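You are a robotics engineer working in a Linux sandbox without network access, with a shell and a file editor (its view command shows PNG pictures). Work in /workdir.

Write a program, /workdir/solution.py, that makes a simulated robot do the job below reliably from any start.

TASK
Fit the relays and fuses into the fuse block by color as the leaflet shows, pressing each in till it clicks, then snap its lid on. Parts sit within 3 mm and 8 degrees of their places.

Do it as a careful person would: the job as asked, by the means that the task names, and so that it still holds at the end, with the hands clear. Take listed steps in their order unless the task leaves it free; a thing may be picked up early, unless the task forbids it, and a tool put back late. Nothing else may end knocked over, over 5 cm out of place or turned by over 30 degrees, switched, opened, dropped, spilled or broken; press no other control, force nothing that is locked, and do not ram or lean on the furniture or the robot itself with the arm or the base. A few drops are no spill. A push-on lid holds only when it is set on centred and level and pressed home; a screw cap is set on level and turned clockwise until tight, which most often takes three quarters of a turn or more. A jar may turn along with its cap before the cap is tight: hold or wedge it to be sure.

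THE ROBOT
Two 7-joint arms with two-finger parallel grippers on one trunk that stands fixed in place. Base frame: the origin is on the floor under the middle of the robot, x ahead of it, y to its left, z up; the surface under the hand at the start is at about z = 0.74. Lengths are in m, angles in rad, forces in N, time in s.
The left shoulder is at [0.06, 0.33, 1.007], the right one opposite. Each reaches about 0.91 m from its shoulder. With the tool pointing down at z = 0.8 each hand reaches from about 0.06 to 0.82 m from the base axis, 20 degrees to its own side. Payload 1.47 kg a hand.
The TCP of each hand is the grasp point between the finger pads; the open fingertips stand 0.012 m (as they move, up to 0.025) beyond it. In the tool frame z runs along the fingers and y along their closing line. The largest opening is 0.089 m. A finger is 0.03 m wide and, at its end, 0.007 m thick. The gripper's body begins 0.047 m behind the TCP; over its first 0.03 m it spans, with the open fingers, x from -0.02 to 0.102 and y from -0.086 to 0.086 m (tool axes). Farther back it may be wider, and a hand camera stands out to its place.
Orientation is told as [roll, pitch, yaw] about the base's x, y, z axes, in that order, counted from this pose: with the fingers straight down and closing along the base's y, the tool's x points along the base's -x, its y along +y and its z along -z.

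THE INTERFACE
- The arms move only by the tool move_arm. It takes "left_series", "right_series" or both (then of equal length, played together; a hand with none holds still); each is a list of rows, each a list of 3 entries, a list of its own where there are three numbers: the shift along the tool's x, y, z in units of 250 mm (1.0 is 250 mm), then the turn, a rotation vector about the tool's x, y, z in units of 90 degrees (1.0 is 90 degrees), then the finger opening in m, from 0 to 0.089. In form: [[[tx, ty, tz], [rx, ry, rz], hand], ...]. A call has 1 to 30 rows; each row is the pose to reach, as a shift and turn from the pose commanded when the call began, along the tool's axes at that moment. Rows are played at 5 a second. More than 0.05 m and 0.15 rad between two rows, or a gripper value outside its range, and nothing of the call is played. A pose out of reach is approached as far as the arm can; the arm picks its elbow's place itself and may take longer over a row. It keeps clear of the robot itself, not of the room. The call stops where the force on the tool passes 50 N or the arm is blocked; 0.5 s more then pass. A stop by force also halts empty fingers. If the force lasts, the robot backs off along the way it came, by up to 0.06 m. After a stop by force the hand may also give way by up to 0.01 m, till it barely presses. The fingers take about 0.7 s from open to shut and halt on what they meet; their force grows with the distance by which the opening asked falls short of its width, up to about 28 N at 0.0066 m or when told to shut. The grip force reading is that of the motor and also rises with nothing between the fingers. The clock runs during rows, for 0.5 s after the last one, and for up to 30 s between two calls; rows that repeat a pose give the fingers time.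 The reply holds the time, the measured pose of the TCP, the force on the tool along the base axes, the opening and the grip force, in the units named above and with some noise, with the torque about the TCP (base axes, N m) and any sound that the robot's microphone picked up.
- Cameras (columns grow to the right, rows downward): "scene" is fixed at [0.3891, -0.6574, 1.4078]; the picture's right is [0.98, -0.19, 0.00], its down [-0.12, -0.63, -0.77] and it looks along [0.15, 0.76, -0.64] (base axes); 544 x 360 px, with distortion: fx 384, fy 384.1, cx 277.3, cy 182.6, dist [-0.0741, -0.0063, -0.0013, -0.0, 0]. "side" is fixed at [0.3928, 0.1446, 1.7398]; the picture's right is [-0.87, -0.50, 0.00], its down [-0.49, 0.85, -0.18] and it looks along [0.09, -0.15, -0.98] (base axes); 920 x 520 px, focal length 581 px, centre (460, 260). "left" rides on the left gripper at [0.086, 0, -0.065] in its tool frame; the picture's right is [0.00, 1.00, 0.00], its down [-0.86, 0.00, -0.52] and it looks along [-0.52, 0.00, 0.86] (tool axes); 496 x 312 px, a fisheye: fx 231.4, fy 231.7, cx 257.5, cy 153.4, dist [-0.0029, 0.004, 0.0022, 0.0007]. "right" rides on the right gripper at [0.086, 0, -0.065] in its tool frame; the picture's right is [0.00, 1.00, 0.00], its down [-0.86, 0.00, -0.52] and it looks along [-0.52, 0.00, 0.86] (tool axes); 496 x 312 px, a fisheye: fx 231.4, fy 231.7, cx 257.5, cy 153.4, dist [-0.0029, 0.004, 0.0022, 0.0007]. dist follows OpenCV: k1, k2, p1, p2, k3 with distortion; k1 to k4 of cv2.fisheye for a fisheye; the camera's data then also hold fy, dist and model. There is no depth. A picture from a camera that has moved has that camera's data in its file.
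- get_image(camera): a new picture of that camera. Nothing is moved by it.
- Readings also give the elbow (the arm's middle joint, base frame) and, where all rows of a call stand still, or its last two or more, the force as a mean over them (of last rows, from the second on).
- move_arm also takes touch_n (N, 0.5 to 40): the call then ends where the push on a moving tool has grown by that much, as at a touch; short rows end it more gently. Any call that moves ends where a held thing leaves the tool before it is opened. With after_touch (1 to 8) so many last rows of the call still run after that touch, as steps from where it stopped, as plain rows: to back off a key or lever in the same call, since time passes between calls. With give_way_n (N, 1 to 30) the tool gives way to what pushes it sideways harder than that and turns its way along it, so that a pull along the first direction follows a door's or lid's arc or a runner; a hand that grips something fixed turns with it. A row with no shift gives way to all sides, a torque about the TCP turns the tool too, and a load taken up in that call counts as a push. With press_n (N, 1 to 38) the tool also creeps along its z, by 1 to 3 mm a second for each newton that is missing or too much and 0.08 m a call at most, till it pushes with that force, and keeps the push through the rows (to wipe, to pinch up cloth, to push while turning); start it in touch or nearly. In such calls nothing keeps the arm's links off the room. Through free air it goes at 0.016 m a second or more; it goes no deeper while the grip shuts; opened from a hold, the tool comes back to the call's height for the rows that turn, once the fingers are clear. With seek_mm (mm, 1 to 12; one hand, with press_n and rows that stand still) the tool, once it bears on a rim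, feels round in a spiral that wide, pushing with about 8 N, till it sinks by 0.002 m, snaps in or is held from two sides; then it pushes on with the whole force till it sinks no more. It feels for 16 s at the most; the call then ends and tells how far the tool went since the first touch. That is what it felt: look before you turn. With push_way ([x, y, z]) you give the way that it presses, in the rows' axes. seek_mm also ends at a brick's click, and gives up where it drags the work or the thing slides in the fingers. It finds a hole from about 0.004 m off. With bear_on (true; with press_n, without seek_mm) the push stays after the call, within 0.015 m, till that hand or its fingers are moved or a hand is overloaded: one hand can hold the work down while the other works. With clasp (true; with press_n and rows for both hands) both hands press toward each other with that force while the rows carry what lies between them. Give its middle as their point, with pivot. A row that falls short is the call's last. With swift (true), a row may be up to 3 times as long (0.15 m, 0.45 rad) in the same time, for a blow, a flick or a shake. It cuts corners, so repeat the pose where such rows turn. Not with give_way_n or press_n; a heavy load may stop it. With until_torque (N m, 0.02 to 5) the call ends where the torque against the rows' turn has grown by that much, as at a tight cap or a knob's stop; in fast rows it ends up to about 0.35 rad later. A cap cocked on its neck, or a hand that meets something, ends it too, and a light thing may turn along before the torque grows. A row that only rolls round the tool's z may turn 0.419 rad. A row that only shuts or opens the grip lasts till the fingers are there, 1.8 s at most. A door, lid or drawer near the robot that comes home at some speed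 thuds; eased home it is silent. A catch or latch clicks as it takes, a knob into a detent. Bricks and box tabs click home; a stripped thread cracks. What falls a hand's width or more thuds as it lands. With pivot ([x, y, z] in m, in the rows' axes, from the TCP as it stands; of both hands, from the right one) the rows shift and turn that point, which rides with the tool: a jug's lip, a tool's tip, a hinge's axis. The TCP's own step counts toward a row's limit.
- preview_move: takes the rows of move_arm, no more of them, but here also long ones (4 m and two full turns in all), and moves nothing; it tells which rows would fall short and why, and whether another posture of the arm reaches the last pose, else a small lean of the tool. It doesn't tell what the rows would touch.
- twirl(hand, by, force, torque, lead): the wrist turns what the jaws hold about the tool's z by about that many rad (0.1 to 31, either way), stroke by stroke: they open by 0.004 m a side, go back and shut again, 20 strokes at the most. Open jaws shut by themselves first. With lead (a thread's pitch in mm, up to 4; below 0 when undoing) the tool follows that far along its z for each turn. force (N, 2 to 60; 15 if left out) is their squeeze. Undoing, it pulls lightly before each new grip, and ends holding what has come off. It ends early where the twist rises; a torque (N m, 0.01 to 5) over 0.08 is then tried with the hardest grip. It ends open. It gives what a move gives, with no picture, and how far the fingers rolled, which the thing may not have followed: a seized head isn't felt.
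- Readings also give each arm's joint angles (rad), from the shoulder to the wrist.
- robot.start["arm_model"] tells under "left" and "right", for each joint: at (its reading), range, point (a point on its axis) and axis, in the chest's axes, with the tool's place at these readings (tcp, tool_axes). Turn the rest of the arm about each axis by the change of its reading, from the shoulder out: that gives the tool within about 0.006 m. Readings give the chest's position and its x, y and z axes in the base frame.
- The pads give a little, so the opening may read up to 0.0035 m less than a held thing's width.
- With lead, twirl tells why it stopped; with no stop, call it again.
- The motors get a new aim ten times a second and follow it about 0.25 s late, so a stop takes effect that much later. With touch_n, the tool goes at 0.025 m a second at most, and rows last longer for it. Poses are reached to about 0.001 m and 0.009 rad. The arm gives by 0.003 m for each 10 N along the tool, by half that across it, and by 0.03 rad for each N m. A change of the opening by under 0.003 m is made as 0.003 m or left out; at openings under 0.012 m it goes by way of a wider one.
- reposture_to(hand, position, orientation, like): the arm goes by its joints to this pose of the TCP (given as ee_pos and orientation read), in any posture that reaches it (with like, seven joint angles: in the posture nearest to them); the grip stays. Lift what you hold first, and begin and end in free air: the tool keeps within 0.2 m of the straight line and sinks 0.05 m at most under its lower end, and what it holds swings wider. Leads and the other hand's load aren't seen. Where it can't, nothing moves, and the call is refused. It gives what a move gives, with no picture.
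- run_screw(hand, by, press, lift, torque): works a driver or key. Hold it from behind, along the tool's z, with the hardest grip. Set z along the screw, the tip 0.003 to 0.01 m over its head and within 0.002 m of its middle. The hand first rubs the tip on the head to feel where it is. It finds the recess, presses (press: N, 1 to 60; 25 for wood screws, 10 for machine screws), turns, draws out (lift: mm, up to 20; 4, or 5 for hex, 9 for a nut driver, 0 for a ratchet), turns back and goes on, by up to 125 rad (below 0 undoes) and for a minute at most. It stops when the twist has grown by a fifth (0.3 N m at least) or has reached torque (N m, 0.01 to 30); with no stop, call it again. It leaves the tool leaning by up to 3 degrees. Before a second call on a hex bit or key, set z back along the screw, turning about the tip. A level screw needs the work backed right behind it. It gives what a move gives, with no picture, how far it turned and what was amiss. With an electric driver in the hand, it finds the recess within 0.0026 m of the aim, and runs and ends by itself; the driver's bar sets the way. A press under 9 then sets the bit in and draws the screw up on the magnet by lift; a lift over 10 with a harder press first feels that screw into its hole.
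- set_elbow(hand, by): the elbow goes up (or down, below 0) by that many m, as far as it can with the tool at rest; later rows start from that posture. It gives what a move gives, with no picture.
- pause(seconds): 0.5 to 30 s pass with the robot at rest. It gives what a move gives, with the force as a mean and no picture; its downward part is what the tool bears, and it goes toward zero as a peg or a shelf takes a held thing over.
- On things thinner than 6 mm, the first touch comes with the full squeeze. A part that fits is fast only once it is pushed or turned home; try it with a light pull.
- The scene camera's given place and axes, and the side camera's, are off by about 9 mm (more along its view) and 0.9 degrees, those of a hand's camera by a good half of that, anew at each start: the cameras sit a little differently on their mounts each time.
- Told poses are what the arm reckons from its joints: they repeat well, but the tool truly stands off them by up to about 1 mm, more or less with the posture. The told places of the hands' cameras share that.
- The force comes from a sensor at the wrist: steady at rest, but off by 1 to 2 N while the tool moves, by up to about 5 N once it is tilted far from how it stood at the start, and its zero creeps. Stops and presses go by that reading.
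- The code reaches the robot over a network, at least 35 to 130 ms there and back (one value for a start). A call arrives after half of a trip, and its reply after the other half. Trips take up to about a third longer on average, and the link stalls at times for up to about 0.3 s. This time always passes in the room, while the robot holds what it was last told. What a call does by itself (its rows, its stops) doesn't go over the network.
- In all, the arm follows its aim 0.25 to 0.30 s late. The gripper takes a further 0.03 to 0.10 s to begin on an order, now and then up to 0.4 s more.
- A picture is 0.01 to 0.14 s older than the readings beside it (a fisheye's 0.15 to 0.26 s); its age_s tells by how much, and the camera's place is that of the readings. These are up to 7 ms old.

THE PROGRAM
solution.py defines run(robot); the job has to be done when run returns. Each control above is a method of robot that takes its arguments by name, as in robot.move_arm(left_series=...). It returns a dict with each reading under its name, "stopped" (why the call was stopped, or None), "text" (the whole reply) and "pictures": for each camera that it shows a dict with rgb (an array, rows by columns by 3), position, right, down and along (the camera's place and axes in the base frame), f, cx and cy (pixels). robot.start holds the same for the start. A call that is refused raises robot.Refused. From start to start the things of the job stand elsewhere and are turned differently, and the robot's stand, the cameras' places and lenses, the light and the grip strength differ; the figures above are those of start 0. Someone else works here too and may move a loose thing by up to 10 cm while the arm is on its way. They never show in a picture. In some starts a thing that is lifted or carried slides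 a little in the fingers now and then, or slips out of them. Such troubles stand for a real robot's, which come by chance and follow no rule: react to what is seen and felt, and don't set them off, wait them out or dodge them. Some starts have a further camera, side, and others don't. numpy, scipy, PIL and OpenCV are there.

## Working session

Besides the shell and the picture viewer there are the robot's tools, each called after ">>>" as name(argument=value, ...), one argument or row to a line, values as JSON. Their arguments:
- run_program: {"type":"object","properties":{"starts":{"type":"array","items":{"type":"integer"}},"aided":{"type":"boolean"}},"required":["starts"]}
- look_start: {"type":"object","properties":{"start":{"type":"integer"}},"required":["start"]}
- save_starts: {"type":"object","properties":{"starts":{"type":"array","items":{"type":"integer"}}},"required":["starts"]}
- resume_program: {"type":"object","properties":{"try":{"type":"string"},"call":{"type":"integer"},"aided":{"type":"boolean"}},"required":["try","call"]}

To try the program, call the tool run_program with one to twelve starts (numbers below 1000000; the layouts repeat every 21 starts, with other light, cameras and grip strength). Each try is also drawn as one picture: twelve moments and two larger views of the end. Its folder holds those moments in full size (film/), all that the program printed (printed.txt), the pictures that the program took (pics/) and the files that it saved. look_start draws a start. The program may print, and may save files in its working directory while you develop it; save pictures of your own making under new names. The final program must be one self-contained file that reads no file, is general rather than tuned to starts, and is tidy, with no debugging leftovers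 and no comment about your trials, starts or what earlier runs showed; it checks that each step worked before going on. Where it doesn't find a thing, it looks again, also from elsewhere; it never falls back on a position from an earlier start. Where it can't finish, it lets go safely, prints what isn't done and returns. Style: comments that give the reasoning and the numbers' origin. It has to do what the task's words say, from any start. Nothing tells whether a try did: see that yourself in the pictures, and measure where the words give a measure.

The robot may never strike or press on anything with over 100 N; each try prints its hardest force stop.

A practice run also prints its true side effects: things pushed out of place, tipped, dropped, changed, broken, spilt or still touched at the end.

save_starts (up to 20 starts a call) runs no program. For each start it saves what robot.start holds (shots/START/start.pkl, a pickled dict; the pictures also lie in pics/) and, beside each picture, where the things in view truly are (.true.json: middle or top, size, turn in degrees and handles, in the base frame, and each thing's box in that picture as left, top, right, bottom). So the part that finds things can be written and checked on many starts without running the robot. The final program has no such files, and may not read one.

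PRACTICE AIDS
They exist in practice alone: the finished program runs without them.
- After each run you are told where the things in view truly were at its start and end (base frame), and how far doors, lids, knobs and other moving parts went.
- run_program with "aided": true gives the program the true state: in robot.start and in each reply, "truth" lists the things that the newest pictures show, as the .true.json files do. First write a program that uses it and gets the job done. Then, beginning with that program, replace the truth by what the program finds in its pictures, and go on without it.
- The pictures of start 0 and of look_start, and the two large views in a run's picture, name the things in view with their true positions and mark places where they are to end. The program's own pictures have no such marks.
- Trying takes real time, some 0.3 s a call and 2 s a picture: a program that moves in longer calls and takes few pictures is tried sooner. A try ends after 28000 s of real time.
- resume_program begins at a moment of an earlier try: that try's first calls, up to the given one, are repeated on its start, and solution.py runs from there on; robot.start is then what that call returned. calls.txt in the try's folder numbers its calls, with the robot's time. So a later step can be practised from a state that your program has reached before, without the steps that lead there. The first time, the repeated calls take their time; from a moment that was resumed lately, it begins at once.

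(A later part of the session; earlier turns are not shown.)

```bash
cd /workdir; cat src/g_search.py
```

```text
# ---------------------------------------------------------------- searching the table

CELL = 4 * MM
# A part's axes when it lies flat, lies on its narrow side, stands on its blades or on its head.
FLAT, ON_EDGE, UPRIGHT, HEAD_DOWN = turn(np.pi / 2 * np.array([EX, EY, 0 * EX, 2 * EX]))


class Part:
    def __init__(self, kind, T, score=1.0, slotted=False):
        self.kind, self.pose, self.score, self.slotted = kind, T, score, slotted
        self.shape, self.stuff = (LID, "dark") if kind == "lid" else (KINDS[kind][0], kind)
        self.studied = False

    def at(self, T):
        return Part(self.kind, T)

    @property
    def centre(self):
        return (self.pose @ self.shape.body[0])[:3, 3]

    @property
    def boxes(self):
        return placed(self.pose, self.shape.boxes)

    @property
    def bottom(self):
        return min(corners(b)[:, 2].min() for b in self.boxes)


def clearest(sights, point, count):
    worth = np.array([sight.locate(point[None])[1][0] for sight in sights])
    return [sights[k] for k in np.argsort(-worth)[:count] if worth[k] > 0]


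def plan(sights, stuffs, points):
    """For each stuff, its mean likeness at the points over all sights that show them."""
    total, weight = 0, 0.05
    for sight in sights:
        at, worth = sight.locate(points)
        total = total + worth * np.array([lookup(sight.likeness(stuff), at) for stuff in stuffs])
        weight = weight + worth
    return total / weight


def search_box(sights, stuff, outline, grid):
    """The best place and turn for a large box on the table. Returns (score, pose)."""
    half = outline.body[1]
    seen = plan(sights, [stuff], grid + 2 * half[2] * EZ)[0].astype(np.float32)
    n = int(np.hypot(*half[:2]) / CELL) + 6
    offsets = np.stack(np.meshgrid(*[np.arange(-n, n + 1) * CELL] * 2, indexing="ij"), -1)
    best = (-np.inf, None)
    for angle in np.radians(np.arange(0, 180, 3)):
        outside = (np.abs(offsets @ yawed(angle)[:2, :2]) - half[:2]).max(-1)
        top, around = outside < 0, (outside > 0) & (outside < 4 * CELL)
        match = cv2.filter2D(seen, -1, top / top.sum() - around / around.sum(), borderType=cv2.BORDER_REPLICATE)
        if match.max() > best[0]:
            best = (match.max(), pose(grid[np.unravel_index(match.argmax(), match.shape)], yawed(angle)))
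    return refine_box(clearest(sights, best[1][:3, 3] + 2 * half[2] * EZ, 8), stuff, outline, best[1])


def refine_box(sights, stuff, outline, T):
    if not sights:
        return 0.0, T
    for blur, spread in ((2.5, 4 * MM), (1.0, 1 * MM)):
        score, T = outline.refine(sights, stuff, T, np.eye(3), [spread, spread, 0, 0, 0, 8 * spread], blur, spread)
    return score, T


def search_fallen_lid(sights, near, across):
    """A lid that has fallen may lie on other things or lean on them, within so far across from
    the pose near on the table. Returns (score, pose)."""
    outline, rng, fits = OUTLINES[LID], np.random.default_rng(0), [(0.0, near)]
    sights = clearest(sights, near[:3, 3] + 0.08 * EZ, 4)
    steps = rng.uniform(-1, 1, (2400, 6)) * (across, 0.04, 0.02, 0.1, 0.45, 0.15) + (0, 0, 0.025, 0, 0, 0)
    poses = stepped(near @ LID_BODY[0], steps) @ inv(LID_BODY[0])
    if sights:
        scores = np.concatenate([outline.score(sights, "dark", some, 4.0) for some in np.array_split(poses, 12)])
        for T in poses[np.argsort(-scores)[:5]]:
            for blur, size in ((4.0, 10 * MM), (2.0, 3 * MM), (1.0, 1 * MM)):
                score, T = outline.refine(sights, "dark", T, near[:3, :3], size * np.array([1, 1, 1, 6, 10, 6]), blur)
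            fits.append((score, T))
    return max(fits, key=lambda fit: fit[0])


def search_leaflet(sights, grid):
    """It stands somewhere behind the block and faces the robot. Returns (score, pose)."""
    feet = grid[len(grid) // 2::5, ::5].reshape(-1, 3)
    sights = sorted(sights, key=lambda sight: -sight.pose[0, 2] - sight.pose[0, 3])[:8]
    poses = pose(feet, LEAFLET_LEAN)
    scores = np.concatenate([LEAFLET_OUTLINE.score(sights, "paper", some, 5.0) for some in np.array_split(poses, 8)])
    T = poses[scores.argmax()]
    for blur, spread in ((5.0, 10 * MM), (2.5, 3 * MM)):
        score, T = LEAFLET_OUTLINE.refine(sights, "paper", T, np.eye(3), [spread, spread, 0, 0, 0, 3 * spread], blur)
    return score, T


def resting(shape, point, supports):
    """The poses in which a part may rest about a point, and how unusual each is."""
    stances = [(FLAT, shape.size[1] / 2, 0), (ON_EDGE, shape.size[0] / 2, 0.05),
               (UPRIGHT, shape.size[2] / 2 + BLADE, 0.08), (HEAD_DOWN, shape.size[2] / 2, 0.08)]
    spots = np.array([(x, y, 0) for x in (-6, -2, 2, 6) for y in (-6, -2, 2, 6)]) * MM
    poses, odd = [], []
    for k, b in enumerate(grown([b for b, _ in supports], np.array([6, 6, 0]) * MM)):
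        drop = first_hit(point + EZ, -EZ[None], [b])[0][0]
        for R, rise, rare in stances if np.isfinite(drop) else ():
            for angle in np.radians(np.arange(0, 180 if R[2, 2] ** 2 > 0.5 else 360, 15)):
                poses.append(pose(point + spots + (1 - drop + rise) * EZ, yawed(angle) @ R) @ inv(shape.body[0]))
                odd += [rare + (0.05 if k else 0)] * len(spots)
    return np.reshape(poses, (-1, 4, 4)), np.array(odd)


def in_slot(sights, kind, strip, near=None):
    """The best fit for a part that stands across a strip with its blades in a slot.

    This is a narrow guess, and a pale part earns little by its colour on the white strip:
    its score is raised by 0.35, which puts an empty strip at about 0.2.
    """
    (B, half), outline = strip, OUTLINES[KINDS[kind][0]]
    poses = B @ pose(np.arange(-0.125, 0.126, 0.002)[:, None] * EX + half[2] * EZ, yawed(np.pi / 2))
    if near is not None:
        poses = poses[np.linalg.norm(poses[:, :2, 3] - near[:2], axis=1) < 0.02]
    if not len(poses):
        return Part(kind, B, -1.0)
    worth = np.array([sight.locate(poses[:, :3, 3] + 0.03 * EZ)[1] for sight in sights])
    worth *= worth > 0.2
    scores = sum(w * outline.evidence(sight, kind, poses, 1.0) for sight, w in zip(sights, worth) if w.any())
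    scores = (scores - 0.1) / (worth.sum(0) + 0.1)
    T = poses[scores.argmax()]
    T = outline.refine(clearest(sights, T[:3, 3] + 0.03 * EZ, 6) or sights, kind, T, np.eye(3),
                       [0.5 * MM, 0.5 * MM, 0, 0, 0, 0.02], 1.0, rounds=4)[1]
    return Part(kind, T, scores.max() + 0.35, slotted=True)


def fit_part(sights, kind, point, supports):
    """The part of this kind that best explains the sights near the point."""
    shape = KINDS[kind][0]
    outline, best = OUTLINES[shape], Part(kind, pose(point), -1.0)
    poses, odd = resting(shape, point, supports)
    if not len(poses):
        return best
    scores = outline.score(sights[:4], kind, poses, 2.5) - odd
    for _ in range(4):
        k = scores.argmax()
        score, T = outline.refine(sights, kind, poses[k], np.eye(3), [2 * MM, 2 * MM, 0, 0, 0, 0.1], 1.0, rounds=5)
        if score - odd[k] > best.score:
            best = Part(kind, T, score - odd[k])
        alike = np.linalg.norm(poses[:, :3, :3] - poses[k, :3, :3], axis=1).max(1) < 0.6
        scores[alike & (np.abs(poses[:, 2, 3] - poses[k, 2, 3]) < 1 * MM)] = -np.inf
    slots = [in_slot(sights, kind, b, point) for b, stuff in supports if stuff == "paper"]
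    return max([leaning(sights, best, [b for b, _ in sights[0].known[1:]])] + slots, key=lambda part: part.score)


def leaning(sights, part, props):
    """A part may lean on one of the props: all six freedoms, if that is clearly better."""
    outline, middle, axes = OUTLINES[part.shape], part.shape.body[0], np.eye(3)
    level, T = outline.refine(sights, part.kind, part.pose, axes, [0.5 * MM, 0.5 * MM, 0, 0, 0, 0.03], 1.0)
    flat, tries = Part(part.kind, T, min(level, part.score + 0.02)), []
    if part.score < 0.25 or gaps(part.boxes, props).min() > 4 * MM:
        return flat
    for lean in (0 * EX, 0.35 * EZ, -0.35 * EZ, 0.25 * EX, -0.25 * EX):
        start = Part(part.kind, T @ middle @ pose(R=turn(lean)) @ inv(middle), 0)
        tries.append(outline.refine(sights, part.kind, moved(start.pose, (part.bottom - start.bottom) * EZ),
                                    axes, np.repeat([2 * MM, 0.1], 3), 1.5, rounds=5))
    score, free = outline.refine(sights, part.kind, max(tries, key=lambda t: t[0])[1], axes,
                                 np.repeat([0.8 * MM, 0.05], 3), 1.0)
    free = Part(part.kind, free, score - 0.03)
    propped = abs(free.pose[2, :3]).max() < np.cos(0.15) and gaps(free.boxes, props).min() < 2 * MM
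    return free if propped and free.score > level and free.bottom > part.bottom - 8 * MM else flat


def true_kind(sights, part):
    """Of the kinds of this shape, the one that fits its lit upper face best. In the shade orange
    passes for brown, and grey for black."""
    kinds, outline = [kind for kind in KINDS if KINDS[kind][0] is part.shape], OUTLINES[part.shape]
    upper = (outline.extra == 0) & (unit(outline.areas) @ part.pose[2, :3] > 0.6)
    fits = np.zeros(len(kinds))
    for sight in sights:
        at, worth = sight.locate(apply(part.pose, outline.points[upper]))
        fits += [lookup(np.log(colour_density(kind, 0.02)[sight.cell] + 1e-6), at) @ (worth > 0) for kind in kinds]
    return kinds[fits.argmax()]


def search_parts(sights, kinds, grid, allowed, supports):
    """Candidates for each kind, from the strips and the peaks of its colour at five heights, best first."""
    heights, names, found = np.array([6, 15, 26, 38, 55]) * MM, sorted(set(kinds)), []
    for kind, layer in zip(names, plan(sights, names, grid + heights[:, None, None, None] * EZ)):
        found += [in_slot(sights, kind, b) for b, stuff in supports if stuff == "paper"]
        layer = gaussian_filter(layer, (0, 1.3, 1.3)) - 0.5 * np.maximum(gaussian_filter(layer, (0, 6, 6)), 0)
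        best = np.where(allowed, layer.max(0), -1)
        for _ in range(4 + 2 * kinds.count(kind)):
            i, j = np.unravel_index(best.argmax(), best.shape)
            point = grid[i, j] + heights[layer[:, i, j].argmax()] * EZ
            near = clearest(sights, point + 0.01 * EZ, 6)
            if best[i, j] < 0 or not near or (kinds.count(kind) == 1 and any(
                    part.kind == kind and part.score > 0.9 for part in found)):
                break
            part = fit_part(near, kind, point, supports)
            if true_kind(near, part) == kind:
                found.append(part)
            best[np.linalg.norm(grid - grid[i, j], axis=-1) < 0.022] = -1
        for sight in sights:
            sight.forget(kind)
    return sorted(found, key=lambda part: -part.score)


def bare_wood(sights, grid):
    """Where the table top shows: in a good share of the sights, since tall things hide it in some."""
    share, weight = 0, 0.02
    for sight in sights:
        at, worth = sight.locate(grid)
        share, weight = share + worth * (lookup(sight.map("wood", 1.0), at) > -0.35), weight + worth
        sight.forget("wood")
    return share / weight > 0.3


def footprint(boxes, grid):
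    mask = np.zeros(grid.shape[:2], np.uint8)
    axes = np.stack([grid[1, 0] - grid[0, 0], grid[0, 1] - grid[0, 0]]) / CELL ** 2
    for b in boxes:
        cells = np.round((corners(b) - grid[0, 0]) @ axes[::-1].T).astype(np.int32)
        cv2.fillConvexPoly(mask, cv2.convexHull(cells), 1)
    return mask > 0


def table_top(bare):
    """The largest stretch of wood with all that stands on it; the next table begins after a gap."""
    _, labels, stats, _ = cv2.connectedComponentsWithStats(cv2.erode(bare.astype(np.uint8), np.ones((5, 5))))
    wood = cv2.dilate((labels == 1 + stats[1:, cv2.CC_STAT_AREA].argmax()).astype(np.uint8), np.ones((5, 5)))
    return cv2.fillConvexPoly(wood, cv2.convexHull(cv2.findNonZero(wood)), 1) > 0


def upright_box(points, margin, half_height):
    (x, y), size, angle = cv2.minAreaRect(points[:, :2].astype(np.float32))
    return pose([x, y, points[0, 2]], yawed(np.radians(angle))), np.r_[np.array(size) / 2 + margin, half_height]


def blobs(mask, grid):
    """Boxes round the patches of a mask. Small things nearby are taken to be up to 45 mm tall."""
    count, labels = cv2.connectedComponents(cv2.morphologyEx(mask.astype(np.uint8), cv2.MORPH_OPEN, np.ones((2, 2))))
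    boxes = [upright_box(grid[labels == k], CELL, 0.045) for k in range(1, count) if (labels == k).sum() >= 8]
    return [b for b in boxes if b[1].max() < 0.075]


class Table:
    """Where everything stands, as last seen."""

    def __init__(self, block):
        self.block, self.lid, self.leaflet = block, None, None
        self.strips, self.parts, self.seated, self.clutter, self.hunches = [], [], [], [], []
        self.grid = apply(block, np.stack(np.meshgrid(
            np.arange(-0.38, 0.42, CELL), np.arange(-0.55, 0.55, CELL), -BLOCK_HEIGHT, indexing="ij"), -1)[:, :, 0])
        self.top, self.bare = np.ones(self.grid.shape[:2], bool), np.zeros(self.grid.shape[:2], bool)
        self.board = placed(block, [box((-900, 900), (-900, 900), (-60, -30))])[0]

    @property
    def height(self):
        return self.block[2, 3] - BLOCK_HEIGHT

    def supports(self, but=None):
        """What a part can rest on, the table first: pairs of box and stuff."""
        dark = placed(self.block, BLOCK_BOXES[:3])
        if self.lid is not None and but != "lid":
            dark += placed(self.lid, LID_BOXES)
        return ([(self.board, "wood")] + [(b, "dark") for b in dark]
                + [(placed(T, [STRIP_BOX])[0], "paper") for T in self.strips])

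    def rests(self):
        """The supports, and the collars, on which a dropped part may come to lie."""
        return self.supports() + [(b, "dark") for b in placed(self.block, BLOCK_BOXES[3:])]

    def cards(self):
        """The leaflet, and the corners to either side of it, where the next workplaces keep theirs."""
        if self.leaflet is None:
            return []
        front = (inv(self.block) @ self.leaflet)[0, 3] / MM - 15
        return placed(self.leaflet, [LEAFLET_STAND]) + placed(
            self.block, [box((front, 700), (s * 395, s * 800), (-30, 240)) for s in (-1, 1)])

    def seated_parts(self):
        return [Part(socket[0], self.block @ seat(socket)) for socket in self.seated]

    def known(self, but=None):
        return (self.supports(but) + [(b, "print") for b in self.cards()]
                + [(part.boxes[0], part.kind) for part in self.parts + self.seated_parts() if part is not but])

    def obstacles(self, but=None):
        """Everything on the table that a hand must keep off."""
        return (placed(self.block, BLOCK_BOXES[3:]) + [b for b, _ in self.supports(but)[1:]] + self.cards() + self.clutter
                + [part.boxes[0] for part in self.seated_parts()]
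                + [b for part in self.parts if part is not but for b in part.boxes])

    def sights(self, views, but=None):
        known = self.known(but)
        return [Sight(view, known) for view in views]

    def missing(self):
        """The kinds of the parts that are neither seated nor known to lie somewhere."""
        kinds = [socket[0] for socket in SOCKETS if socket not in self.seated]
        for part in self.parts:
            kinds.remove(part.kind)
        return kinds

    def complete(self):
        return self.lid is not None and not self.missing()

    def find_lid(self, views):
        self.lid = None
        sights = self.sights(views)
        score, T = search_box(sights, "dark", OUTLINES[LID], self.grid)
        if len(self.seated) == len(SOCKETS):
            debug("   flat lid %.2f" % score, T[:3, 3].round(3))
            fallen = max(search_fallen_lid(sights, T, 0.03),
                         search_fallen_lid(sights, moved(self.block, -BLOCK_HEIGHT * EZ), 0.1), key=lambda fit: fit[0])
            if fallen[0] > score + 0.05:
                score, T = fallen
        self.lid = T if score > 0.25 else None
        debug("   lid %.2f" % score, T[:3, 3].round(3))

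    def find_parts(self, views):
        """Where two kinds claim one spot (brown and orange, grey and white), the better fit has it."""
        if not self.missing():
            return
        allowed = self.top & ~footprint(self.cards(), self.grid)
        self.hunches = search_parts(self.sights(views), self.missing(), self.grid, allowed, self.rests())
        for part in self.hunches:
            if part.kind in self.missing() and self.credible(part):
                self.add(part)
                debug("   found", part.kind, "%.2f" % part.score, part.centre.round(3), part.slotted, part.pose[2, :3].round(2))

    def refit(self, kind, point, views):
        """Adds a part of this kind if the views show one about the point, and returns it."""
        sights = self.sights(views)
        part = fit_part(sights, kind, point, self.rests()) if sights else None
        debug("   refit", kind, part and ("%.2f" % part.score, ((part.centre - point) * 1e3).round(1), part.pose[2, :3].round(2), true_kind(sights, part)))
        if part is None or not self.credible(part) or true_kind(sights, part) != kind:
            return None
        self.add(part)
        return part

    def credible(self, part):
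        """Parts that are there mostly score from 0.5 up, while other things and shadows stay under 0.4.
        Where the wood was bare before, there is nothing else that a part could be mistaken for."""
        newcomer = self.bare[footprint(grown(part.boxes[:1], CELL), self.grid)].mean() > 0.9
        return (part.score > (0.28 if newcomer else 0.42)
                and gaps(part.boxes[:1], [b for b, _ in self.known()]).min() > -4 * MM)

    def add(self, part):
        self.parts.append(part)
        self.clutter = [b for b in self.clutter if np.linalg.norm(b[0][:2, 3] - part.centre[:2]) > 0.02]

    def confirm(self, part, views):
        """Whether the part still lies where it was seen; if so its pose is brought up to date."""
        sights = clearest(self.sights(views, part), part.centre + 0.012 * EZ, 3)
        if not sights:
            return True
        score, T = OUTLINES[part.shape].refine(sights, part.kind, part.pose, np.eye(3),
                                               [1.5 * MM, 1.5 * MM, 0, 0, 0, 0.05], 1.0, 0.01)
        debug("   confirm", part.kind, "%.2f" % part.score, "%.2f" % score, np.round((T - part.pose)[:2, 3] * 1e3, 1))
        if score + 0.35 * part.slotted < 0.55 * min(part.score, 1.0):
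            return False
        part.pose = T
        return True

    def confirm_lid(self, views):
        sights = clearest(self.sights(views, "lid"), apply(self.lid, LID_HANDLE[0][None, :3, 3])[0] + 0.01 * EZ, 4)
        score, T = refine_box(sights, "dark", OUTLINES[LID], self.lid)
        debug("   confirm lid %.2f" % score, np.round((T - self.lid)[:2, 3] * 1e3, 1))
        if score < 0.2 or apart(T, self.lid)[0] > 6 * MM:
            return False
        self.lid = T
        return True

    def update(self, views):
        """Forgets what the views show to be gone, and searches them for all that is missing."""
        if self.lid is None or (self.shown(views, self.lid[:3, 3] + 0.06 * EZ) and not self.confirm_lid(views)):
            self.find_lid(views)
        self.parts = [part for part in self.parts
                      if not self.shown(views, part.centre + 0.02 * EZ) or self.confirm(part, views)]
        self.find_parts(views)

    def shown(self, views, point):
        """Whether the point lies near, and well within, one of the views."""
        return any(np.linalg.norm(ray) < 0.3 and unit(ray)[2] > 0.85
                   for ray in (apply(inv(view.pose), point[None])[0] for view in views))

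    def map(self, views):
        self.find_lid(views)
        score, T = search_leaflet(self.sights(views), self.grid)
        self.leaflet = T if score > 0.07 else None
        for _ in range(2):
            score, T = search_box(self.sights(views), "paper", STRIP_OUTLINE, self.grid)
            if score > 0.4:
                self.strips.append(T)
        self.bare = bare_wood(self.sights(views), self.grid)
        self.top = table_top(self.bare)
        self.board = upright_box(self.grid[self.top] - 0.02 * EZ, 0, 0.02)
        self.find_parts(views)
        explained = placed(self.block, BLOCK_BOXES) + [b for b, _ in self.known()[1:]] + [
            placed(part.pose, [part.shape.hull])[0] for part in self.parts]
        inland = cv2.erode(self.top.astype(np.uint8), np.ones((7, 7))) > 0
        self.clutter = blobs(inland & ~self.bare & ~footprint(grown(explained, 0.02), self.grid), self.grid)
```

```bash
cd /workdir; cat src/h_scene.py src/i_grasps.py
```

```text
# ---------------------------------------------------------------- looking around

TABLE_Z = 0.74      # from the task; the block's measured height replaces it
HEADROOM = 0.058    # the lid with its handle, and a seated relay, are 55 mm tall


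class Scene:
    """The robot at its table, and the moves that serve to look at it."""

    def __init__(self, robot):
        self.robot, self.arms = robot, Arms(robot)
        self.eyes = {h: Eye(robot.start["pictures"][h], self.arms.tool(h)) for h in HANDS}
        self.block, self.table, self.blocks = None, None, {}

    @property
    def height(self):
        return TABLE_Z if self.block is None else self.block[2, 3] - BLOCK_HEIGHT

    def obstacles(self):
        """Hands travel above all that lies on the table, so it doesn't matter if some of it is moved."""
        slab = placed(pose(self.height * EZ), [box((0, 1500), (-1000, 1000), (-50, HEADROOM / MM))])
        if self.table is not None and self.table.cards():
            return slab + self.table.cards()
        if self.block is None:
            return slab
        # Till the leaflet is found, the hands keep off all that is more than 0.24 m behind the block.
        behind = self.block @ pose([0.24, 0, -BLOCK_HEIGHT], LEAFLET_LEAN)
        return slab + placed(behind, [box((0, 100), (-800, 400), (0, 300))])

    def picture(self, hand):
        """Fisheye pictures are up to 0.26 s old, so the hand first stands still for a moment."""
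        self.arms.rest(hand, 1)
        taken = self.robot.get_image(camera=hand)["pictures"][hand]
        return View(self.eyes[hand], taken, self.arms.gap(hand))

    def go(self, hand, T):
        self.arms.go(hand, T, self.obstacles())

    def park(self, hand):
        self.arms.park(hand, self.obstacles())

    def aimed(self, hand, target, R, distance, ahead, aside=0.0):
        """The tool's pose with axes R that has the target so far from the camera, at the angles
        ahead (towards the fingers) and aside from the tool's axis."""
        ray = unit(np.array([-np.tan(ahead), np.tan(aside), 1.0]))
        return pose(target - R @ (self.eyes[hand].mount[:3, 3] + distance * ray), R)

    def outwards(self, hand, point):
        """The rotation axis that swings the fingers away from the shoulder, which adds reach."""
        return unit(np.cross(point - SHOULDER[hand], EZ))

    def tour(self, hand, stops):
        """A picture at each stop (target, yaw, lean, distance, ahead), leaning out where needed."""
        views = []
        for target, yaw, lean, distance, ahead in stops:
            for extra in np.arange(0, 0.7, 0.1):
                R = pointing(SIDE[hand] * yaw, lean + extra * self.outwards(hand, target))
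                T = self.aimed(hand, target, R, distance, ahead)
                if in_reach(hand, T) and self.arms.route(hand, T, grown(self.obstacles(), 0.01)) is not None:
                    self.go(hand, T)
                    views.append(self.picture(hand))
                    break
        return views

    def find_block(self):
        """Searches the first pictures, then views from elsewhere, till 8 of 12 sockets agree."""
        def pictures():
            for hand in HANDS:
                yield View(self.eyes[hand], self.robot.start["pictures"][hand], self.arms.gap(hand))
            for hand in HANDS:
                self.park(OTHER[hand])
                for x, y in ((0.55, 0.0), (0.55, 0.25), (0.4, 0.1), (0.7, 0.1), (0.55, 0.45)):
                    target = np.array([x, y * SIDE[hand], TABLE_Z])
                    yield from self.tour(hand, [(target, 0.3, np.zeros(3), 0.38, 0.4)])

        for view in pictures():
            block, count, misfit = fit_block([view], search_block(view, TABLE_Z + BLOCK_HEIGHT)[1], (6, 2))
            if count >= 8 and misfit < 1:
                self.block = block
                return
        raise Trouble("the fuse block is nowhere to be seen")

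    def calibrate(self, hand):
        """The told mount is off by up to a centimetre. Views of the block from all round tell
        its error across the tool, leaning ones its error along it. Each arm keeps the block's place
        as it finds it, which takes up the millimetre by which the arm itself is off."""
        def spot(y):
            return apply(self.block, y * EY[None])[0]

        level, lean = np.zeros(3), 0.35
        stops = [(spot(0.05), 0.3, level, 0.19, 0.3), (spot(-0.04), 0.3, lean * EY, 0.19, 0.45),
                 (spot(0.02), 1.6, level, 0.19, 0.3), (spot(0), 2.4, -lean * SIDE[hand] * EX, 0.2, 0.4),
                 (spot(-0.06), 3.1, level, 0.18, 0.3), (spot(0.06), 3.1, level, 0.18, 0.3),
                 (spot(0), 3.1, -lean * EY, 0.19, 0.45), (spot(-0.02), 4.6, level, 0.19, 0.3)]
        views = self.tour(hand, stops)
        # 13 mm is just under half the pitch of the fuses, so that no socket passes for the next one.
        block, count, misfit = fit_block(views, self.block, (13, 13, 13, 6, 3, 2), calibrate=True)
        debug("calibrate", hand, len(views), count, "%.2f" % misfit, (block[:3, 3] * 1e3).round(1))
        if count < 50 or misfit > 0.8:
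            raise Trouble(f"the {hand} camera could not be calibrated")
        self.block = self.blocks[hand] = block
        return views

    def overlook(self, hand):
        """The hand's half of the table from outside and from inside, so that neither glare nor a
        tall thing hides a part in all pictures."""
        stops = [(np.array([self.block[0, 3] + x, self.block[1, 3] + y * SIDE[hand], self.height]),
                  yaw, np.zeros(3), 0.27, 0.35)
                 for x, y, yaw in ((0.16, 0.22, 4.6), (-0.12, 0.22, 4.6), (-0.17, 0.02, 3.1),
                                   (-0.12, 0.22, 1.6), (0.16, 0.22, 1.6), (0.09, 0.03, 1.6))]
        return self.tour(hand, stops)

    def survey(self):
        self.find_block()
        views = []
        for hand in HANDS:
            self.park(OTHER[hand])
            views += self.calibrate(hand) + self.overlook(hand)
        self.block = moved(self.block, (self.blocks["left"] - self.blocks["right"])[:3, 3] / 2)
        self.table = Table(self.block)
        self.table.map(views)

    def vantage(self, hand, target, earlier):
        """Goes to a near viewpoint on the target that differs from the earlier views."""
        now, options = self.arms.posture(hand), []
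        for yaw, lean, distance, ahead, aside in itertools.product(
                np.arange(0, 2 * np.pi, np.pi / 8), (0, 0.2, 0.4), (0.155, 0.2), (0.25, 0.5), (-0.4, 0, 0.4)):
            R = pointing(yaw, lean * self.outwards(hand, target))
            options.append(self.aimed(hand, target, R, distance, ahead, aside))
        options = np.array(options)
        options = options[in_reach(hand, options)]
        sight = (options @ self.eyes[hand].mount)[:, :3, 3] - target
        q = posture(hand, options)
        cost = (0.25 * np.abs(q[:, 6] - now[6]) + np.linalg.norm(q[:, 3:6], axis=1)
                + 10 * np.linalg.norm(sight, axis=1) + 2 * (1 - unit(sight)[:, 2]))
        for view in earlier:
            angle = np.arccos(np.clip(unit(sight) @ unit(view.pose[:3, 3] - target), -1, 1))
            cost += 4 * np.maximum(0.65 - angle, 0)
        blockers = [b for b, _ in self.table.supports()[1:]]
        for offset in 0.015 * np.array([EX, -EX, EY, -EY]):
            cost += 0.7 * (first_hit(target + offset, sight - offset, blockers)[0] < 1)
        for k in np.argsort(cost)[:80]:
            if self.arms.route(hand, options[k], grown(self.obstacles(), 0.008)) is not None:
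                self.go(hand, options[k])
                return [self.picture(hand)]
        return []

    def nearer(self, point):
        """The hand that is nearer to a point, with the other one put out of its way."""
        hand = min(HANDS, key=lambda h: np.linalg.norm(SHOULDER[h] - point))
        self.park(OTHER[hand])
        return hand

    def study(self, point):
        """Two near views of a point, from different sides."""
        hand, views = self.nearer(point), []
        for _ in range(2):
            views += self.vantage(hand, point, views)
        return views

    def search(self, done, point=None):
        """Looks for what has gone astray: round the point, over the whole table, and at last from
        near by at whatever bears some likeness to a missing part."""
        table = self.table
        if point is not None:
            target = np.r_[point[:2], self.height]
            stops = [(target, yaw, np.zeros(3), 0.24, 0.35) for yaw in (1.6, 3.1, 4.6)]
            table.update(self.tour(self.nearer(point), stops))
            if done():
                return
        views = []
        for hand in HANDS:
            self.park(OTHER[hand])
            views += self.overlook(hand)
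        table.update(views)
        for hunch in [part for part in table.hunches if part.kind in table.missing()][:8]:
            if not done() and hunch.kind in table.missing():
                table.refit(hunch.kind, hunch.centre, self.study(hunch.centre))


# ---------------------------------------------------------------- choosing a grasp

def clearance(poses, boxes, obstacles):
    """The least gap between boxes that ride with each pose and the obstacles, up to 30 mm."""
    room = np.full(len(poses), 0.03)
    for b in placed(poses, boxes) if len(poses) else ():
        points = corners(b).reshape(-1, 3)
        swept = (pose((points.min(0) + points.max(0)) / 2), np.ptp(points, axis=0) / 2)
        near = [o for o, gap in zip(obstacles, gaps([swept], obstacles)[0]) if gap < 0.03]
        if near:
            room = np.minimum(room, gaps([b], near).min((1, 2)))
    return room


def lowest(poses, boxes):
    return np.min([corners(b)[..., 2].min(-1) for b in placed(poses, boxes)], 0)


def under_pads(holds, points, width, margin=0.0):
    seen = apply(inv(holds), points)
    return (np.abs(seen[..., 0]) < 15 * MM - margin) & (seen[..., 2] < fingertip(width) - margin)


class Grasps:
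    """The grasps that close along one axis of a thing, from above and at one tilt about that axis.

    holds: tool poses in the thing's frame, for all offsets along the fingers' width and all depths;
    area: what the pads cover of its body, in square mm; room: the least gap on the way in, to the
    thing itself or to an obstacle, with the jaws open by play on either side.
    """

    def __init__(self, thing, axis, tilt, camera, floor, obstacles):
        (B, half), body = thing.shape.hull if axis == 2 else thing.shape.body, thing.shape.body
        self.axis, self.tilt, self.width = axis, tilt, 2 * half[axis]
        up = thing.pose[2, :3] * (np.arange(3) != axis)
        y = camera * np.eye(3)[axis]
        z = turn(tilt * y) @ (-np.sign(up) * (np.arange(3) == np.abs(up).argmax()))
        R = np.stack([np.cross(y, z), y, z], 1)
        start = -(np.abs(z) @ half) - fingertip(self.width)
        holds = pose(B[:3, 3], R) @ pose([(u, 0, start + depth) for u in np.arange(-24, 24.1, 1.5) * MM
                                          for depth in np.r_[5:10, 11:26:2] * MM])
        spots = np.stack(np.meshgrid(*[np.linspace(-0.97, 0.97, 30)] * 2), -1).reshape(-1, 2)
        face = np.insert(spots, axis, 0, axis=1) * body[1] + body[0][:3, 3]
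        area = under_pads(holds, face, self.width).mean(1) * 4 * body[1].prod() / body[1][axis] / MM ** 2
        if axis == 2:       # end to end, one pad bears on the blades alone
            area *= under_pads(holds, np.array([T[:3, 3] for T, _ in thing.shape.blades]), self.width, 2 * MM).mean(1)
        sound = (area > 35) & (lowest(thing.pose @ holds, finger_boxes(self.width)) > floor + 1.5 * MM)
        self.holds, self.area = holds[sound], area[sound]
        self.room, self.play = np.full(sound.sum(), -1.0), np.zeros(sound.sum())
        for play in np.array([7, 5, 3.5, 2.5, 1.5]) * MM:
            room = np.minimum(clearance(thing.pose @ self.holds, hand_boxes(self.width + 2 * play), obstacles), play)
            self.room, self.play = np.maximum(room, self.room), np.where(room > self.room, play, self.play)

    @classmethod
    def all(cls, thing, floor, obstacles, axes=(0, 1, 2)):
        return [cls(thing, axis, tilt, camera, floor, obstacles)
                for axis in axes if abs(thing.pose[2, axis]) < 0.5
                for tilt in np.radians([0, 15, -15, 30, -30, 45, -45]) for camera in (1, -1)]

    def worth(self):
        """Room counts most, up to the 4 mm that cover the errors of eye and arm."""
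        return (np.minimum(self.room / MM, 4) + 0.1 * self.room / MM + np.sqrt(self.area) / 10
                - 1.5 * abs(self.tilt) - 0.7 * (self.axis == 2) - 100 * (self.room < 0.5 * MM))

    def best(self, thing, hand, use, worth):
        k = worth.argmax()
        return Plan(thing, self.holds[k], hand, use, worth[k], self.room[k], min(OPEN, self.width + 2 * self.play[k]))

    def leaves_head(self, shape):
        """For a hand-over: square on, camera over the blades, and 13.5 mm of the head left free."""
        covered = self.holds[:, 2, 3] + 15 * MM
        return (self.holds[:, 2, 0] < -0.99) & (covered < shape.size[2] - 13.5 * MM) & (self.area > 45)

    def on_head(self, shape):
        """For pushing home: along the part, well centred, and with the tips clear of the collar."""
        tips = apply(self.holds, np.array([[x, 0, fingertip(self.width)] for x in (-15 * MM, 0, 15 * MM)]))
        return ((self.holds[:, 2, 2] < -0.95) & (np.abs(tips[:, 1, :2]).max(1) < 2 * MM)
                & (tips[..., 2].min(1) > 9.5 * MM) & (tips[:, 1, 2] < shape.size[2] - 8 * MM))


class Plan:
    """One hold by one hand, and what it is for: to 'fit', 'pass' on, 'move' or 'drag' the thing."""

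    def __init__(self, thing, hold, hand, use, worth, room, opening=0.0, shift=None):
        self.thing, self.hold, self.hand, self.use, self.worth = thing, hold, hand, use, worth
        self.room, self.opening, self.shift = room, opening, shift

    @property
    def tool(self):
        return self.thing.pose @ self.hold


def best_of(plans):
    """Whatever rules a plan out takes 100 off its worth."""
    return max((plan for plan in plans if plan and plan.worth > -50), key=lambda plan: plan.worth, default=None)


def backed(T, height):
    """The tool drawn back along its axis till the fingertips are clear of all that stands at this height."""
    rise = height + HEADROOM + 0.01 - lowest(T, finger_boxes(0.03))
    return T @ pose(np.multiply.outer(rise / T[..., 2, 2], EZ))


def reaches(hand, T, height):
    return in_reach(hand, T, 0.008) & in_reach(hand, backed(T, height), 0.008)


def shunned(hand, poses, failures):
    """What failed before is put back behind other ways of taking the thing."""
    return sum(2.0 * ((np.linalg.norm(poses[:, :3, 3] - T[:3, 3], axis=1) < 0.012)
                      & (np.abs(poses[:, :3, :3] - T[:3, :3]).max((1, 2)) < 0.2))
               for tried, T in failures if tried == hand)


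def plan_part(table, part, home, failures):
    """The best grasp of a part that is to go to the pose home, or, with none, just out of the way."""
    plans, shape, standing = [], part.shape, abs(part.pose[2, 2]) > 0.7
    for grasps in Grasps.all(part, table.height, table.obstacles(part)):
        tools = part.pose @ grasps.holds
        for hand in HANDS if len(tools) else ():
            worth = (grasps.worth() - 100 * ~reaches(hand, tools, table.height) - shunned(hand, tools, failures)
                     - 2 * stretch(hand, tools))
            # A standing part that can't go straight in is laid down, which takes a tilted grasp.
            uses = {"move": worth + 3 * abs(grasps.tilt) * standing - 1.5 * standing}
            if home is not None and standing:
                fits = [reaches(hand, home @ pose(R=yawed(a)) @ grasps.holds, table.height) for a in (0, np.pi)]
                uses["fit"] = worth + 3 - 100 * ~(grasps.on_head(shape) & (fits[0] | fits[1]))
            elif home is not None and reaches(OTHER[hand], home @ pose(0.04 * EZ, DOWN), table.height):
                uses["pass"] = worth + 2.7 - 100 * ~grasps.leaves_head(shape)
            plans += [grasps.best(part, hand, use, value) for use, value in uses.items()]
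    return best_of(plans)


def plan_drag(table, part, failures):
    """For a part that the fingers can't get round: they press on its top, shut, and slide it clear."""
    obstacles, (B, half) = table.obstacles(part), part.boxes[0]
    shifts = np.array([length * yawed(angle)[:, 0] for length in (0.02, 0.035, 0.05)
                       for angle in np.radians(np.arange(0, 360, 15))])
    steps = np.linspace(0, 1, 8)[:, None, None] * shifts
    room = gaps(placed(pose(steps), part.boxes), obstacles).min(2)
    # On its way the part may come no nearer to anything that it all but touches.
    free = (room >= np.minimum(room[0], 2 * MM) - 0.3 * MM).all((0, 2))
    free &= gaps(placed(pose(1.5 * shifts), part.boxes[:1]), [table.board])[:, 0, 0] < 8 * MM
    gain = np.minimum(room[-1].min(1), 0.016) - room[0].min() - 0.1 * np.linalg.norm(shifts, axis=1)
    k = np.abs(B[2, :3]).argmax()
    top = B[:3, 3] + np.sign(B[2, k]) * half[k] * B[:3, k]
    plans = []
    for n, hand in itertools.product([n for n in np.argsort(-gain) if free[n] and gain[n] > 0][:8], HANDS):
        out = unit(np.cross(top - SHOULDER[hand], EZ))
        for lean in (0, 0.2, 0.35):
            tools = pose(top, [pointing(yaw, lean * out) for yaw in np.radians(np.arange(0, 360, 15))])
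            tools = tools @ pose(-fingertip(0) * EZ)
            path = np.array([moved(tools, step) for step in steps[::2, n]] + [moved(tools, shifts[n])])
            clear = clearance(path.reshape(-1, 4, 4), hand_boxes(0), obstacles).reshape(len(path), -1).min(0)
            worth = (np.minimum(clear / MM, 4) / 4 + gain[n] / 0.01 - 2 * lean - 1 - 100 * (clear < 1 * MM)
                     - 100 * ~reaches(hand, path, table.height).all(0) - shunned(hand, tools, failures)
                     - 0.1 * np.abs(posture(hand, tools)[:, 6] - np.pi))
            plans.append(Plan(part, inv(part.pose) @ tools[worth.argmax()], hand, "drag", worth.max(),
                              room=clear[worth.argmax()], shift=shifts[n]))
    return best_of(plans)


def lid_home(block, lid):
    """The lid's pose on the block, the way round that it lies."""
    return block @ pose(-LID_OVERLAP * EZ, yawed(np.pi * (block[:3, 0] @ lid[:3, 0] < 0)))


def plan_lid(table, failures):
    """The best grasp over the middle of the lid's handle, by a hand that also reaches the block with it."""
    lid, plans = Part("lid", table.lid), []
    for grasps in Grasps.all(lid, table.height, table.obstacles("lid") + lid.boxes[:1]):
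        tools, homes = lid.pose @ grasps.holds, lid_home(table.block, lid.pose) @ grasps.holds
        off_centre = np.linalg.norm((grasps.holds @ pose(0.018 * EZ))[:, :2, 3], axis=1)
        for hand in HANDS if len(tools) else ():
            reached = np.all([in_reach(hand, moved(T, rise * EZ), 0.008) for T in (tools, homes)
                              for rise in (0, 0.08)], 0) & reaches(hand, tools, table.height)
            worth = (grasps.worth() - 100 * ~reached - shunned(hand, tools, failures) - 200 * off_centre
                     - 2 * stretch(hand, tools) - 0.1 * np.abs(posture(hand, tools)[:, 6] - np.pi))
            plans.append(grasps.best(lid, hand, "fit", worth))
    return best_of(plans)
```

```bash
cd /workdir; cat src/j_handling.py
```

```text
# ---------------------------------------------------------------- handling a part

TOUCH = 4.0     # N: above the 1 to 2 N by which the sensor is off while the tool moves
QUARTER = pose(R=yawed(np.pi / 2))


class Handler(Scene):
    """Takes parts up, passes them from hand to hand and puts them down."""

    def __init__(self, robot):
        super().__init__(robot)
        self.held = {hand: None for hand in HANDS}      # a Part with its pose in the tool's frame
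        self.failures = []      # (hand, tool pose) of the holds that came to nothing
        self.astray = None      # the point about which something has to be looked for

    def lost(self, why, point):
        self.astray = point
        return Trouble(why)

    def hold(self, hand, part):
        self.held[hand], self.arms.load[hand] = part, [] if part is None else part.boxes

    def width(self, hand):
        part = self.held[hand]
        return 2 * np.abs(part.pose[1, :3]) @ part.shape.hull[1]

    def gripping(self, hand):
        """The pads give, so the opening reads up to 3.5 mm less than the width of what they hold."""
        return -4 * MM < self.arms.gap(hand) - self.width(hand) < 2.5 * MM

    def check_grip(self, hand):
        if self.arms.gap(hand) < 3 * MM:
            self.hold(hand, None)
            raise self.lost(f"it slipped out of the {hand} hand", self.arms.tool(hand)[:3, 3])
        if not self.gripping(hand):
            raise Trouble(f"it sits askew in the {hand} hand")

    @contextlib.contextmanager
    def watching(self, hand):
        """A move ends where the held thing leaves the fingers; they then need a moment to shut."""
        try:
            yield
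        finally:
            if self.arms.reading["stopped"]:
                self.arms.rest(hand, 3)
            self.check_grip(hand)

    def carry(self, hand, T):
        with self.watching(hand):
            self.go(hand, T)

    def feel_to(self, hand, T):
        """Goes straight to T but stops at a touch. Returns how far short of it that was."""
        if not self.arms.straight(hand, T, touch_n=TOUCH):
            self.arms.settle(hand, T)
        return apart(self.arms.tool(hand), T)[0]

    def rise(self, hand):
        """Straight up till hand and load are above all else."""
        T = self.arms.tool(hand)
        gain = self.height + HEADROOM + 0.01 - lowest(T, self.arms.boxes(hand))
        if gain > 2 * MM:
            self.arms.straight(hand, moved(T, gain * EZ))

    def let_go(self, hand, play):
        """Opens a little and draws the fingers back along their length."""
        self.arms.jaws(hand, max(self.arms.gap(hand), self.width(hand)) + 2 * play)
        self.hold(hand, None)
        self.arms.straight(hand, backed(self.arms.tool(hand), self.height))

    def hover(self, plan):
        self.park(OTHER[plan.hand])
        self.arms.opening[plan.hand] = plan.opening
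        self.go(plan.hand, backed(plan.tool, self.height))
        return self.picture(plan.hand)

    def approach(self, plan):
        """Goes over a part for a last look at it and its neighbours: someone may have moved them.
        A lamp's glare can wash a part out from there, so one that seems gone gets a look from elsewhere."""
        part, table, views = plan.thing, self.table, [self.hover(plan)]
        near = [other for other in table.parts if other is not part and table.shown(views, other.centre)
                and np.linalg.norm(other.centre - part.centre) < 0.05]
        doubtful = [other for other in [part] + near if not table.confirm(other, views)]
        for other in doubtful:
            if not table.confirm(other, self.vantage(plan.hand, other.centre, views)):
                table.parts.remove(other)
                raise self.lost(f"the {other.kind} one is not where it was", other.centre)
        if doubtful:
            self.go(plan.hand, backed(plan.tool, self.height))
        table.parts.remove(part)

    def line_up(self, plan):
        """Brings the hand exactly onto the line of its way in. The plan counts as failed till it has worked."""
        self.failures.append((plan.hand, plan.tool))
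        self.astray = plan.thing.centre
        self.arms.settle(plan.hand, backed(plan.tool, self.height))

    def take(self, plan):
        hand, arms = plan.hand, self.arms
        self.line_up(plan)
        short = self.feel_to(hand, plan.tool)
        debug("   take", hand, plan.use, "short %.1f" % (short * 1e3), arms.force(hand))
        if short > 2.5 * MM:
            arms.straight(hand, backed(plan.tool, self.height))
            raise Trouble("the fingers met something on their way down")
        if short > 0.6 * MM:
            arms.nudge(hand, -1 * MM * plan.tool[:3, 2])
        self.hold(hand, squared(plan.thing.at(inv(arms.tool(hand)) @ plan.thing.pose)))
        arms.jaws(hand, 0)
        debug("   gap %.1f of %.1f" % (arms.gap(hand) * 1e3, self.width(hand) * 1e3), arms.force(hand))
        if not self.gripping(hand):
            self.let_go(hand, 3 * MM)
            raise Trouble("the fingers got no proper hold")
        with self.watching(hand):
            self.rise(hand)
        self.failures.pop()
        self.astray = None

    def drag(self, plan):
        hand, arms = plan.hand, self.arms
        self.line_up(plan)
        arms.rest(hand)
        zero = arms.force(hand)
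        short = self.feel_to(hand, plan.tool @ pose(4 * MM * EZ))
        debug("   drag", hand, "short %.1f" % (short * 1e3), plan.shift.round(3))
        if short < 8 * MM:
            shares = np.r_[0, 0, np.linspace(0, 1, 12), 1]
            arms.press(hand, 5.0, moved(arms.tool(hand), shares[:, None] * plan.shift))
            arms.relax(hand, zero)
        arms.straight(hand, backed(arms.tool(hand), self.height))
        self.find_again(plan.thing.kind, plan.thing.centre + plan.shift, hand)

    def find_again(self, kind, point, hand):
        """Sees how a part has come to rest: from where the hand is, else from two sides."""
        if not (self.table.refit(kind, point, [self.picture(hand)]) or self.table.refit(kind, point, self.study(point))):
            raise self.lost("it did not stay where it was put", point)
        self.astray = None

    def measure(self, hand, views):
        """Refits the held thing to both cameras' views."""
        part, known = self.held[hand], self.table.known()
        for h in HANDS:
            boxes = placed(self.arms.tool(h), hand_boxes(self.arms.gap(h)))
            known += [(b, "dark") for b in boxes[:6]] + [(b, "room") for b in boxes[6:]]
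        score, seen = fit_held([Sight(view, known) for view in views], part, self.arms.tool(hand))
        debug("   measure", hand, "%.2f" % score, np.round((seen.pose - part.pose)[:3, 3] * 1e3, 1), "%.1f deg" % np.degrees(apart(seen.pose, part.pose)[1]))
        if score > 0.12:        # a black relay between black fingers scores from 0.13 up
            self.hold(hand, seen)

    def inspect(self, hand):
        """Shows the held part to both cameras."""
        self.park(OTHER[hand])
        self.carry(hand, self.meeting(hand))
        own = self.picture(hand)
        self.go(OTHER[hand], self.meeting(OTHER[hand]) @ pose(-0.07 * EZ))
        self.measure(hand, [own, self.picture(OTHER[hand])])

    def inspect_lid(self, hand):
        """The hand's own camera sees the lid's long sides, and the other one is sent to see its end."""
        other, views = OTHER[hand], [self.picture(hand)]
        ends = apply(self.arms.tool(hand) @ self.held[hand].pose, corners(LID_BODY)[[1, 3]] * (0, 1, 1))
        for _ in range(2):
            views += self.vantage(other, ends[np.argmax(SIDE[other] * ends[:, 1])], views[1:])
        self.park(other)
        self.check_grip(hand)
        self.measure(hand, views)

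    def meeting(self, taker):
        """Where the taker holds a part at a hand-over: in front of the block, with both hands leaning
        45 degrees towards each other and 15 degrees back, which keeps the wrists off their stops."""
        R = turn(0.26 * EY) @ pointing(np.pi, -SIDE[taker] * np.pi / 4 * EX)
        return pose([self.block[0, 3] - 0.18, 0.015 * SIDE[taker], self.height + 0.145], R)

    def head_hold(self, giver):
        """The taker's pose in the part's frame: crosswise to the giver's fingers, and as deep on
        the head as leaves 2.5 mm between the hands; that has to be 7 mm at least."""
        part = self.held[giver]
        y = SIDE[giver] * np.round(part.pose[2, :3]) * (1, 1, 0)
        width = np.abs(y) @ part.shape.size
        giving = placed(inv(part.pose), hand_boxes(self.width(giver) + 4 * MM))
        for depth in np.arange(14, 6.9, -0.5) * MM if abs(y).sum() == 1 else ():
            hold = pose((part.shape.size[2] - depth + fingertip(width)) * EZ, np.stack([np.cross(y, -EZ), y, -EZ], 1))
            if min(clearance(hold[None], hand_boxes(width + play), giving)[0] for play in (0, 14 * MM)) > 2.5 * MM:
                return hold
        raise Trouble("too little of its head is free for the other hand")

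    def pass_on(self, giver):
        """Hands the part over, so that the other hand has it by the head."""
        taker, arms = OTHER[giver], self.arms
        hold = self.head_hold(giver)
        self.carry(giver, self.meeting(taker) @ inv(self.held[giver].pose @ hold))
        own = self.picture(giver)
        arms.opening[taker] = np.abs(hold[:3, 1]) @ self.held[giver].shape.size + 14 * MM
        self.go(taker, self.meeting(taker) @ pose(-0.06 * EZ))
        self.check_grip(giver)
        self.measure(giver, [own, self.picture(taker)])
        part = self.held[giver].at(arms.tool(giver) @ self.held[giver].pose)
        T = part.pose @ self.head_hold(giver)
        arms.straight(taker, T @ pose(-0.03 * EZ))
        short = self.feel_to(taker, T)
        debug("   taker short %.1f" % (short * 1e3), "at %.1f" % (1e3 * (inv(part.pose) @ T)[2, 3]), arms.force(taker))
        if short > 2 * MM:
            self.part_hands(taker)
            raise Trouble("the hands met")
        self.hold(taker, squared(part.at(inv(arms.tool(taker)) @ part.pose)))
        arms.jaws(taker, 0)
        debug("   gap %.1f of %.1f" % (arms.gap(taker) * 1e3, self.width(taker) * 1e3), arms.force(taker), arms.force(giver))
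        if not self.gripping(taker):
            self.part_hands(taker)
            raise Trouble("the other hand got no proper hold")
        self.part_hands(giver)
        self.check_grip(taker)
        self.measure(taker, [self.picture(giver), self.picture(taker)])

    def part_hands(self, hand):
        """One hand leaves the part to the other."""
        if self.held[hand] is not None:
            self.arms.jaws(hand, self.width(hand) + 10 * MM)
            self.hold(hand, None)
        self.arms.straight(hand, self.arms.tool(hand) @ pose(-0.07 * EZ))

    def laid(self, hand):
        """The tool's axes with which the held part lies flat, or so nearly that it falls flat,
        turning the tool about its closing line as little as will do."""
        part = self.held[hand]
        options = []
        for angle in np.radians(np.arange(-60, 61, 1.0)):
            R = pointing(0) @ turn(angle * EY)
            up = np.abs((R @ part.pose[:3, :3])[2])
            body, fingers = lowest(pose(R=R), part.boxes), lowest(pose(R=R), self.arms.boxes(hand)[:11])
            off_flat = np.arccos(min(1, max(up[1], up[0] - 0.02 * (part.shape is not BIG_RELAY))))
            options.append((off_flat + 0.1 * abs(angle) + 100 * max(0, body + 0.5 * MM - fingers), angle))
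        return pointing(0) @ turn(min(options)[1] * EY)

    def free_spots(self):
        """Points on bare table that both hands reach with ease, the roomiest first."""
        table = self.table
        taken = ~table.top | footprint(table.obstacles(), table.grid)
        room = cv2.distanceTransform(np.pad(~taken, 1).astype(np.uint8), cv2.DIST_L2, 5)[1:-1, 1:-1] * CELL
        points, room = table.grid[::5, ::5].reshape(-1, 3), room[::5, ::5].ravel()
        worth = np.minimum(room, 0.075) - 0.1 * np.linalg.norm(points[:, :2] - (0.4, 0), axis=1)
        for hand in HANDS:
            worth -= ~in_reach(hand, pose(points + 0.03 * EZ, DOWN), 0.05) | (points[:, 0] < 0.3)
        return points[np.argsort(-worth)[:8]]

    def put_down(self, hand):
        """Lays the held part on a free spot and finds out how it came to rest."""
        part, R, arms = self.held[hand], self.laid(hand), self.arms
        self.park(OTHER[hand])
        now = arms.posture(hand)
        for spot in self.free_spots():
            tools = pose(spot, yawed(np.radians(np.arange(0, 360, 15))) @ R)
            tools[:, :3, 3] += spot - apply(tools, part.centre[None])[:, 0]
            tools[:, 2, 3] += self.height - lowest(tools, part.boxes)
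            q = posture(hand, tools)
            cost = np.abs(q[:, 6] - now[6]) + np.abs(q[:, 6] - np.pi) + 3 * np.linalg.norm(q[:, 3:6] - now[3:6], axis=1)
            good = reaches(hand, tools, self.height) & (stretch(hand, backed(tools, self.height)) > 0.25) & (
                clearance(tools, hand_boxes(self.width(hand) + 14 * MM), self.table.obstacles()) > 0.01)
            if good.any():
                break
        else:
            raise Trouble("there is no room to put it down")
        T = tools[np.where(good, cost, np.inf).argmin()]
        self.go(hand, moved(T, (HEADROOM + 0.012) * EZ))
        self.set_down(hand, T)
        point = (arms.tool(hand) @ part.pose @ part.shape.body[0])[:3, 3]
        self.let_go(hand, 7 * MM)
        self.find_again(part.kind, point, hand)

    def set_down(self, hand, T):
        """Lowers the load towards the pose T till it stands. If something else is in the way, it is lifted again."""
        arms = self.arms
        arms.rest(hand)
        zero = arms.force(hand)
        arms.straight(hand, moved(T, 0.012 * EZ), touch_n=TOUCH)
        if arms.tool(hand)[2, 3] > T[2, 3] + 0.015 and arms.gap(hand) > 3 * MM:
            self.table.clutter.append((pose(T[:3, 3]), np.array([0.04, 0.04, 0.03])))
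            self.rise(hand)
            raise self.lost("something lies where it was to be put down", T[:3, 3])
        arms.straight(hand, moved(T, -5 * MM * EZ), step=2 * MM, touch_n=3.0)
        arms.rest(hand)
        debug("   down %.1f" % (1e3 * (arms.tool(hand)[2, 3] - T[2, 3])), arms.force(hand) - zero)
        arms.relax(hand, zero)

    def abandon(self, hand):
        """Lowers the load where it is till it rests on something, and lets go of it."""
        T = self.arms.tool(hand)
        self.arms.rest(hand)
        zero, drop = self.arms.force(hand), lowest(T, self.arms.boxes(hand)) - self.height
        self.arms.straight(hand, moved(T, -drop * EZ), step=4 * MM, touch_n=3.0)
        self.arms.relax(hand, zero)
        self.astray = self.arms.tool(hand)[:3, 3]
        self.let_go(hand, 5 * MM)


def fit_held(sights, part, tool):
    """How a held thing sits in the tool's frame. Returns (score, thing).

    It is mostly within 2 mm of how it was taken. It may also have slid and turned between the pads,
    and a big relay, being square, may have lain a quarter turn from how it seemed to.
    """
    outline, spread = OUTLINES[part.shape], np.array([2.5 * MM, 0.7 * MM, 2.5 * MM, 0, 0.12, 0])

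    def fit(T, handicap=0.0):
        for blur, size in ((2.0, 1.0), (1.0, 0.3)):
            score, T = outline.refine(sights, part.stuff, T, tool[:3, :3], size * spread, blur, 0.008 * size ** 2)
        return score - handicap, T

    pads, shifts = pose(0.018 * EZ), np.arange(-24, 25, 3) * MM
    slides = tool @ stepped(pads, [(x, 0, z, 0, angle, 0) for x in shifts for z in shifts
                                   for angle in np.radians(np.arange(-36, 37, 12))]) @ inv(pads) @ part.pose
    scores = np.concatenate([outline.score(sights, part.stuff, some, 2.0) for some in np.array_split(slides, 10)])
    score, T = max(fit(tool @ part.pose), fit(slides[scores.argmax()], 0.08), key=lambda f: f[0])
    if part.shape is BIG_RELAY:
        score, T = max((score, T), fit(T @ QUARTER, 0.02), key=lambda f: f[0])
    return score, squared(part.at(inv(tool) @ T))


def squared(part):
    """A held part as the pads force it to be: centred between them, with a face flat on each."""
    R = part.pose[:3, :3]
    normal = R[:, np.abs(R[1]).argmax()]
    normal = normal * np.sign(normal[1])
    middle = part.shape.hull[0]
    centre = (part.pose @ middle)[:3, 3] * (1, 0, 1)
    return part.at(pose(centre, turn(np.cross(normal, EY)) @ R) @ inv(middle))
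```

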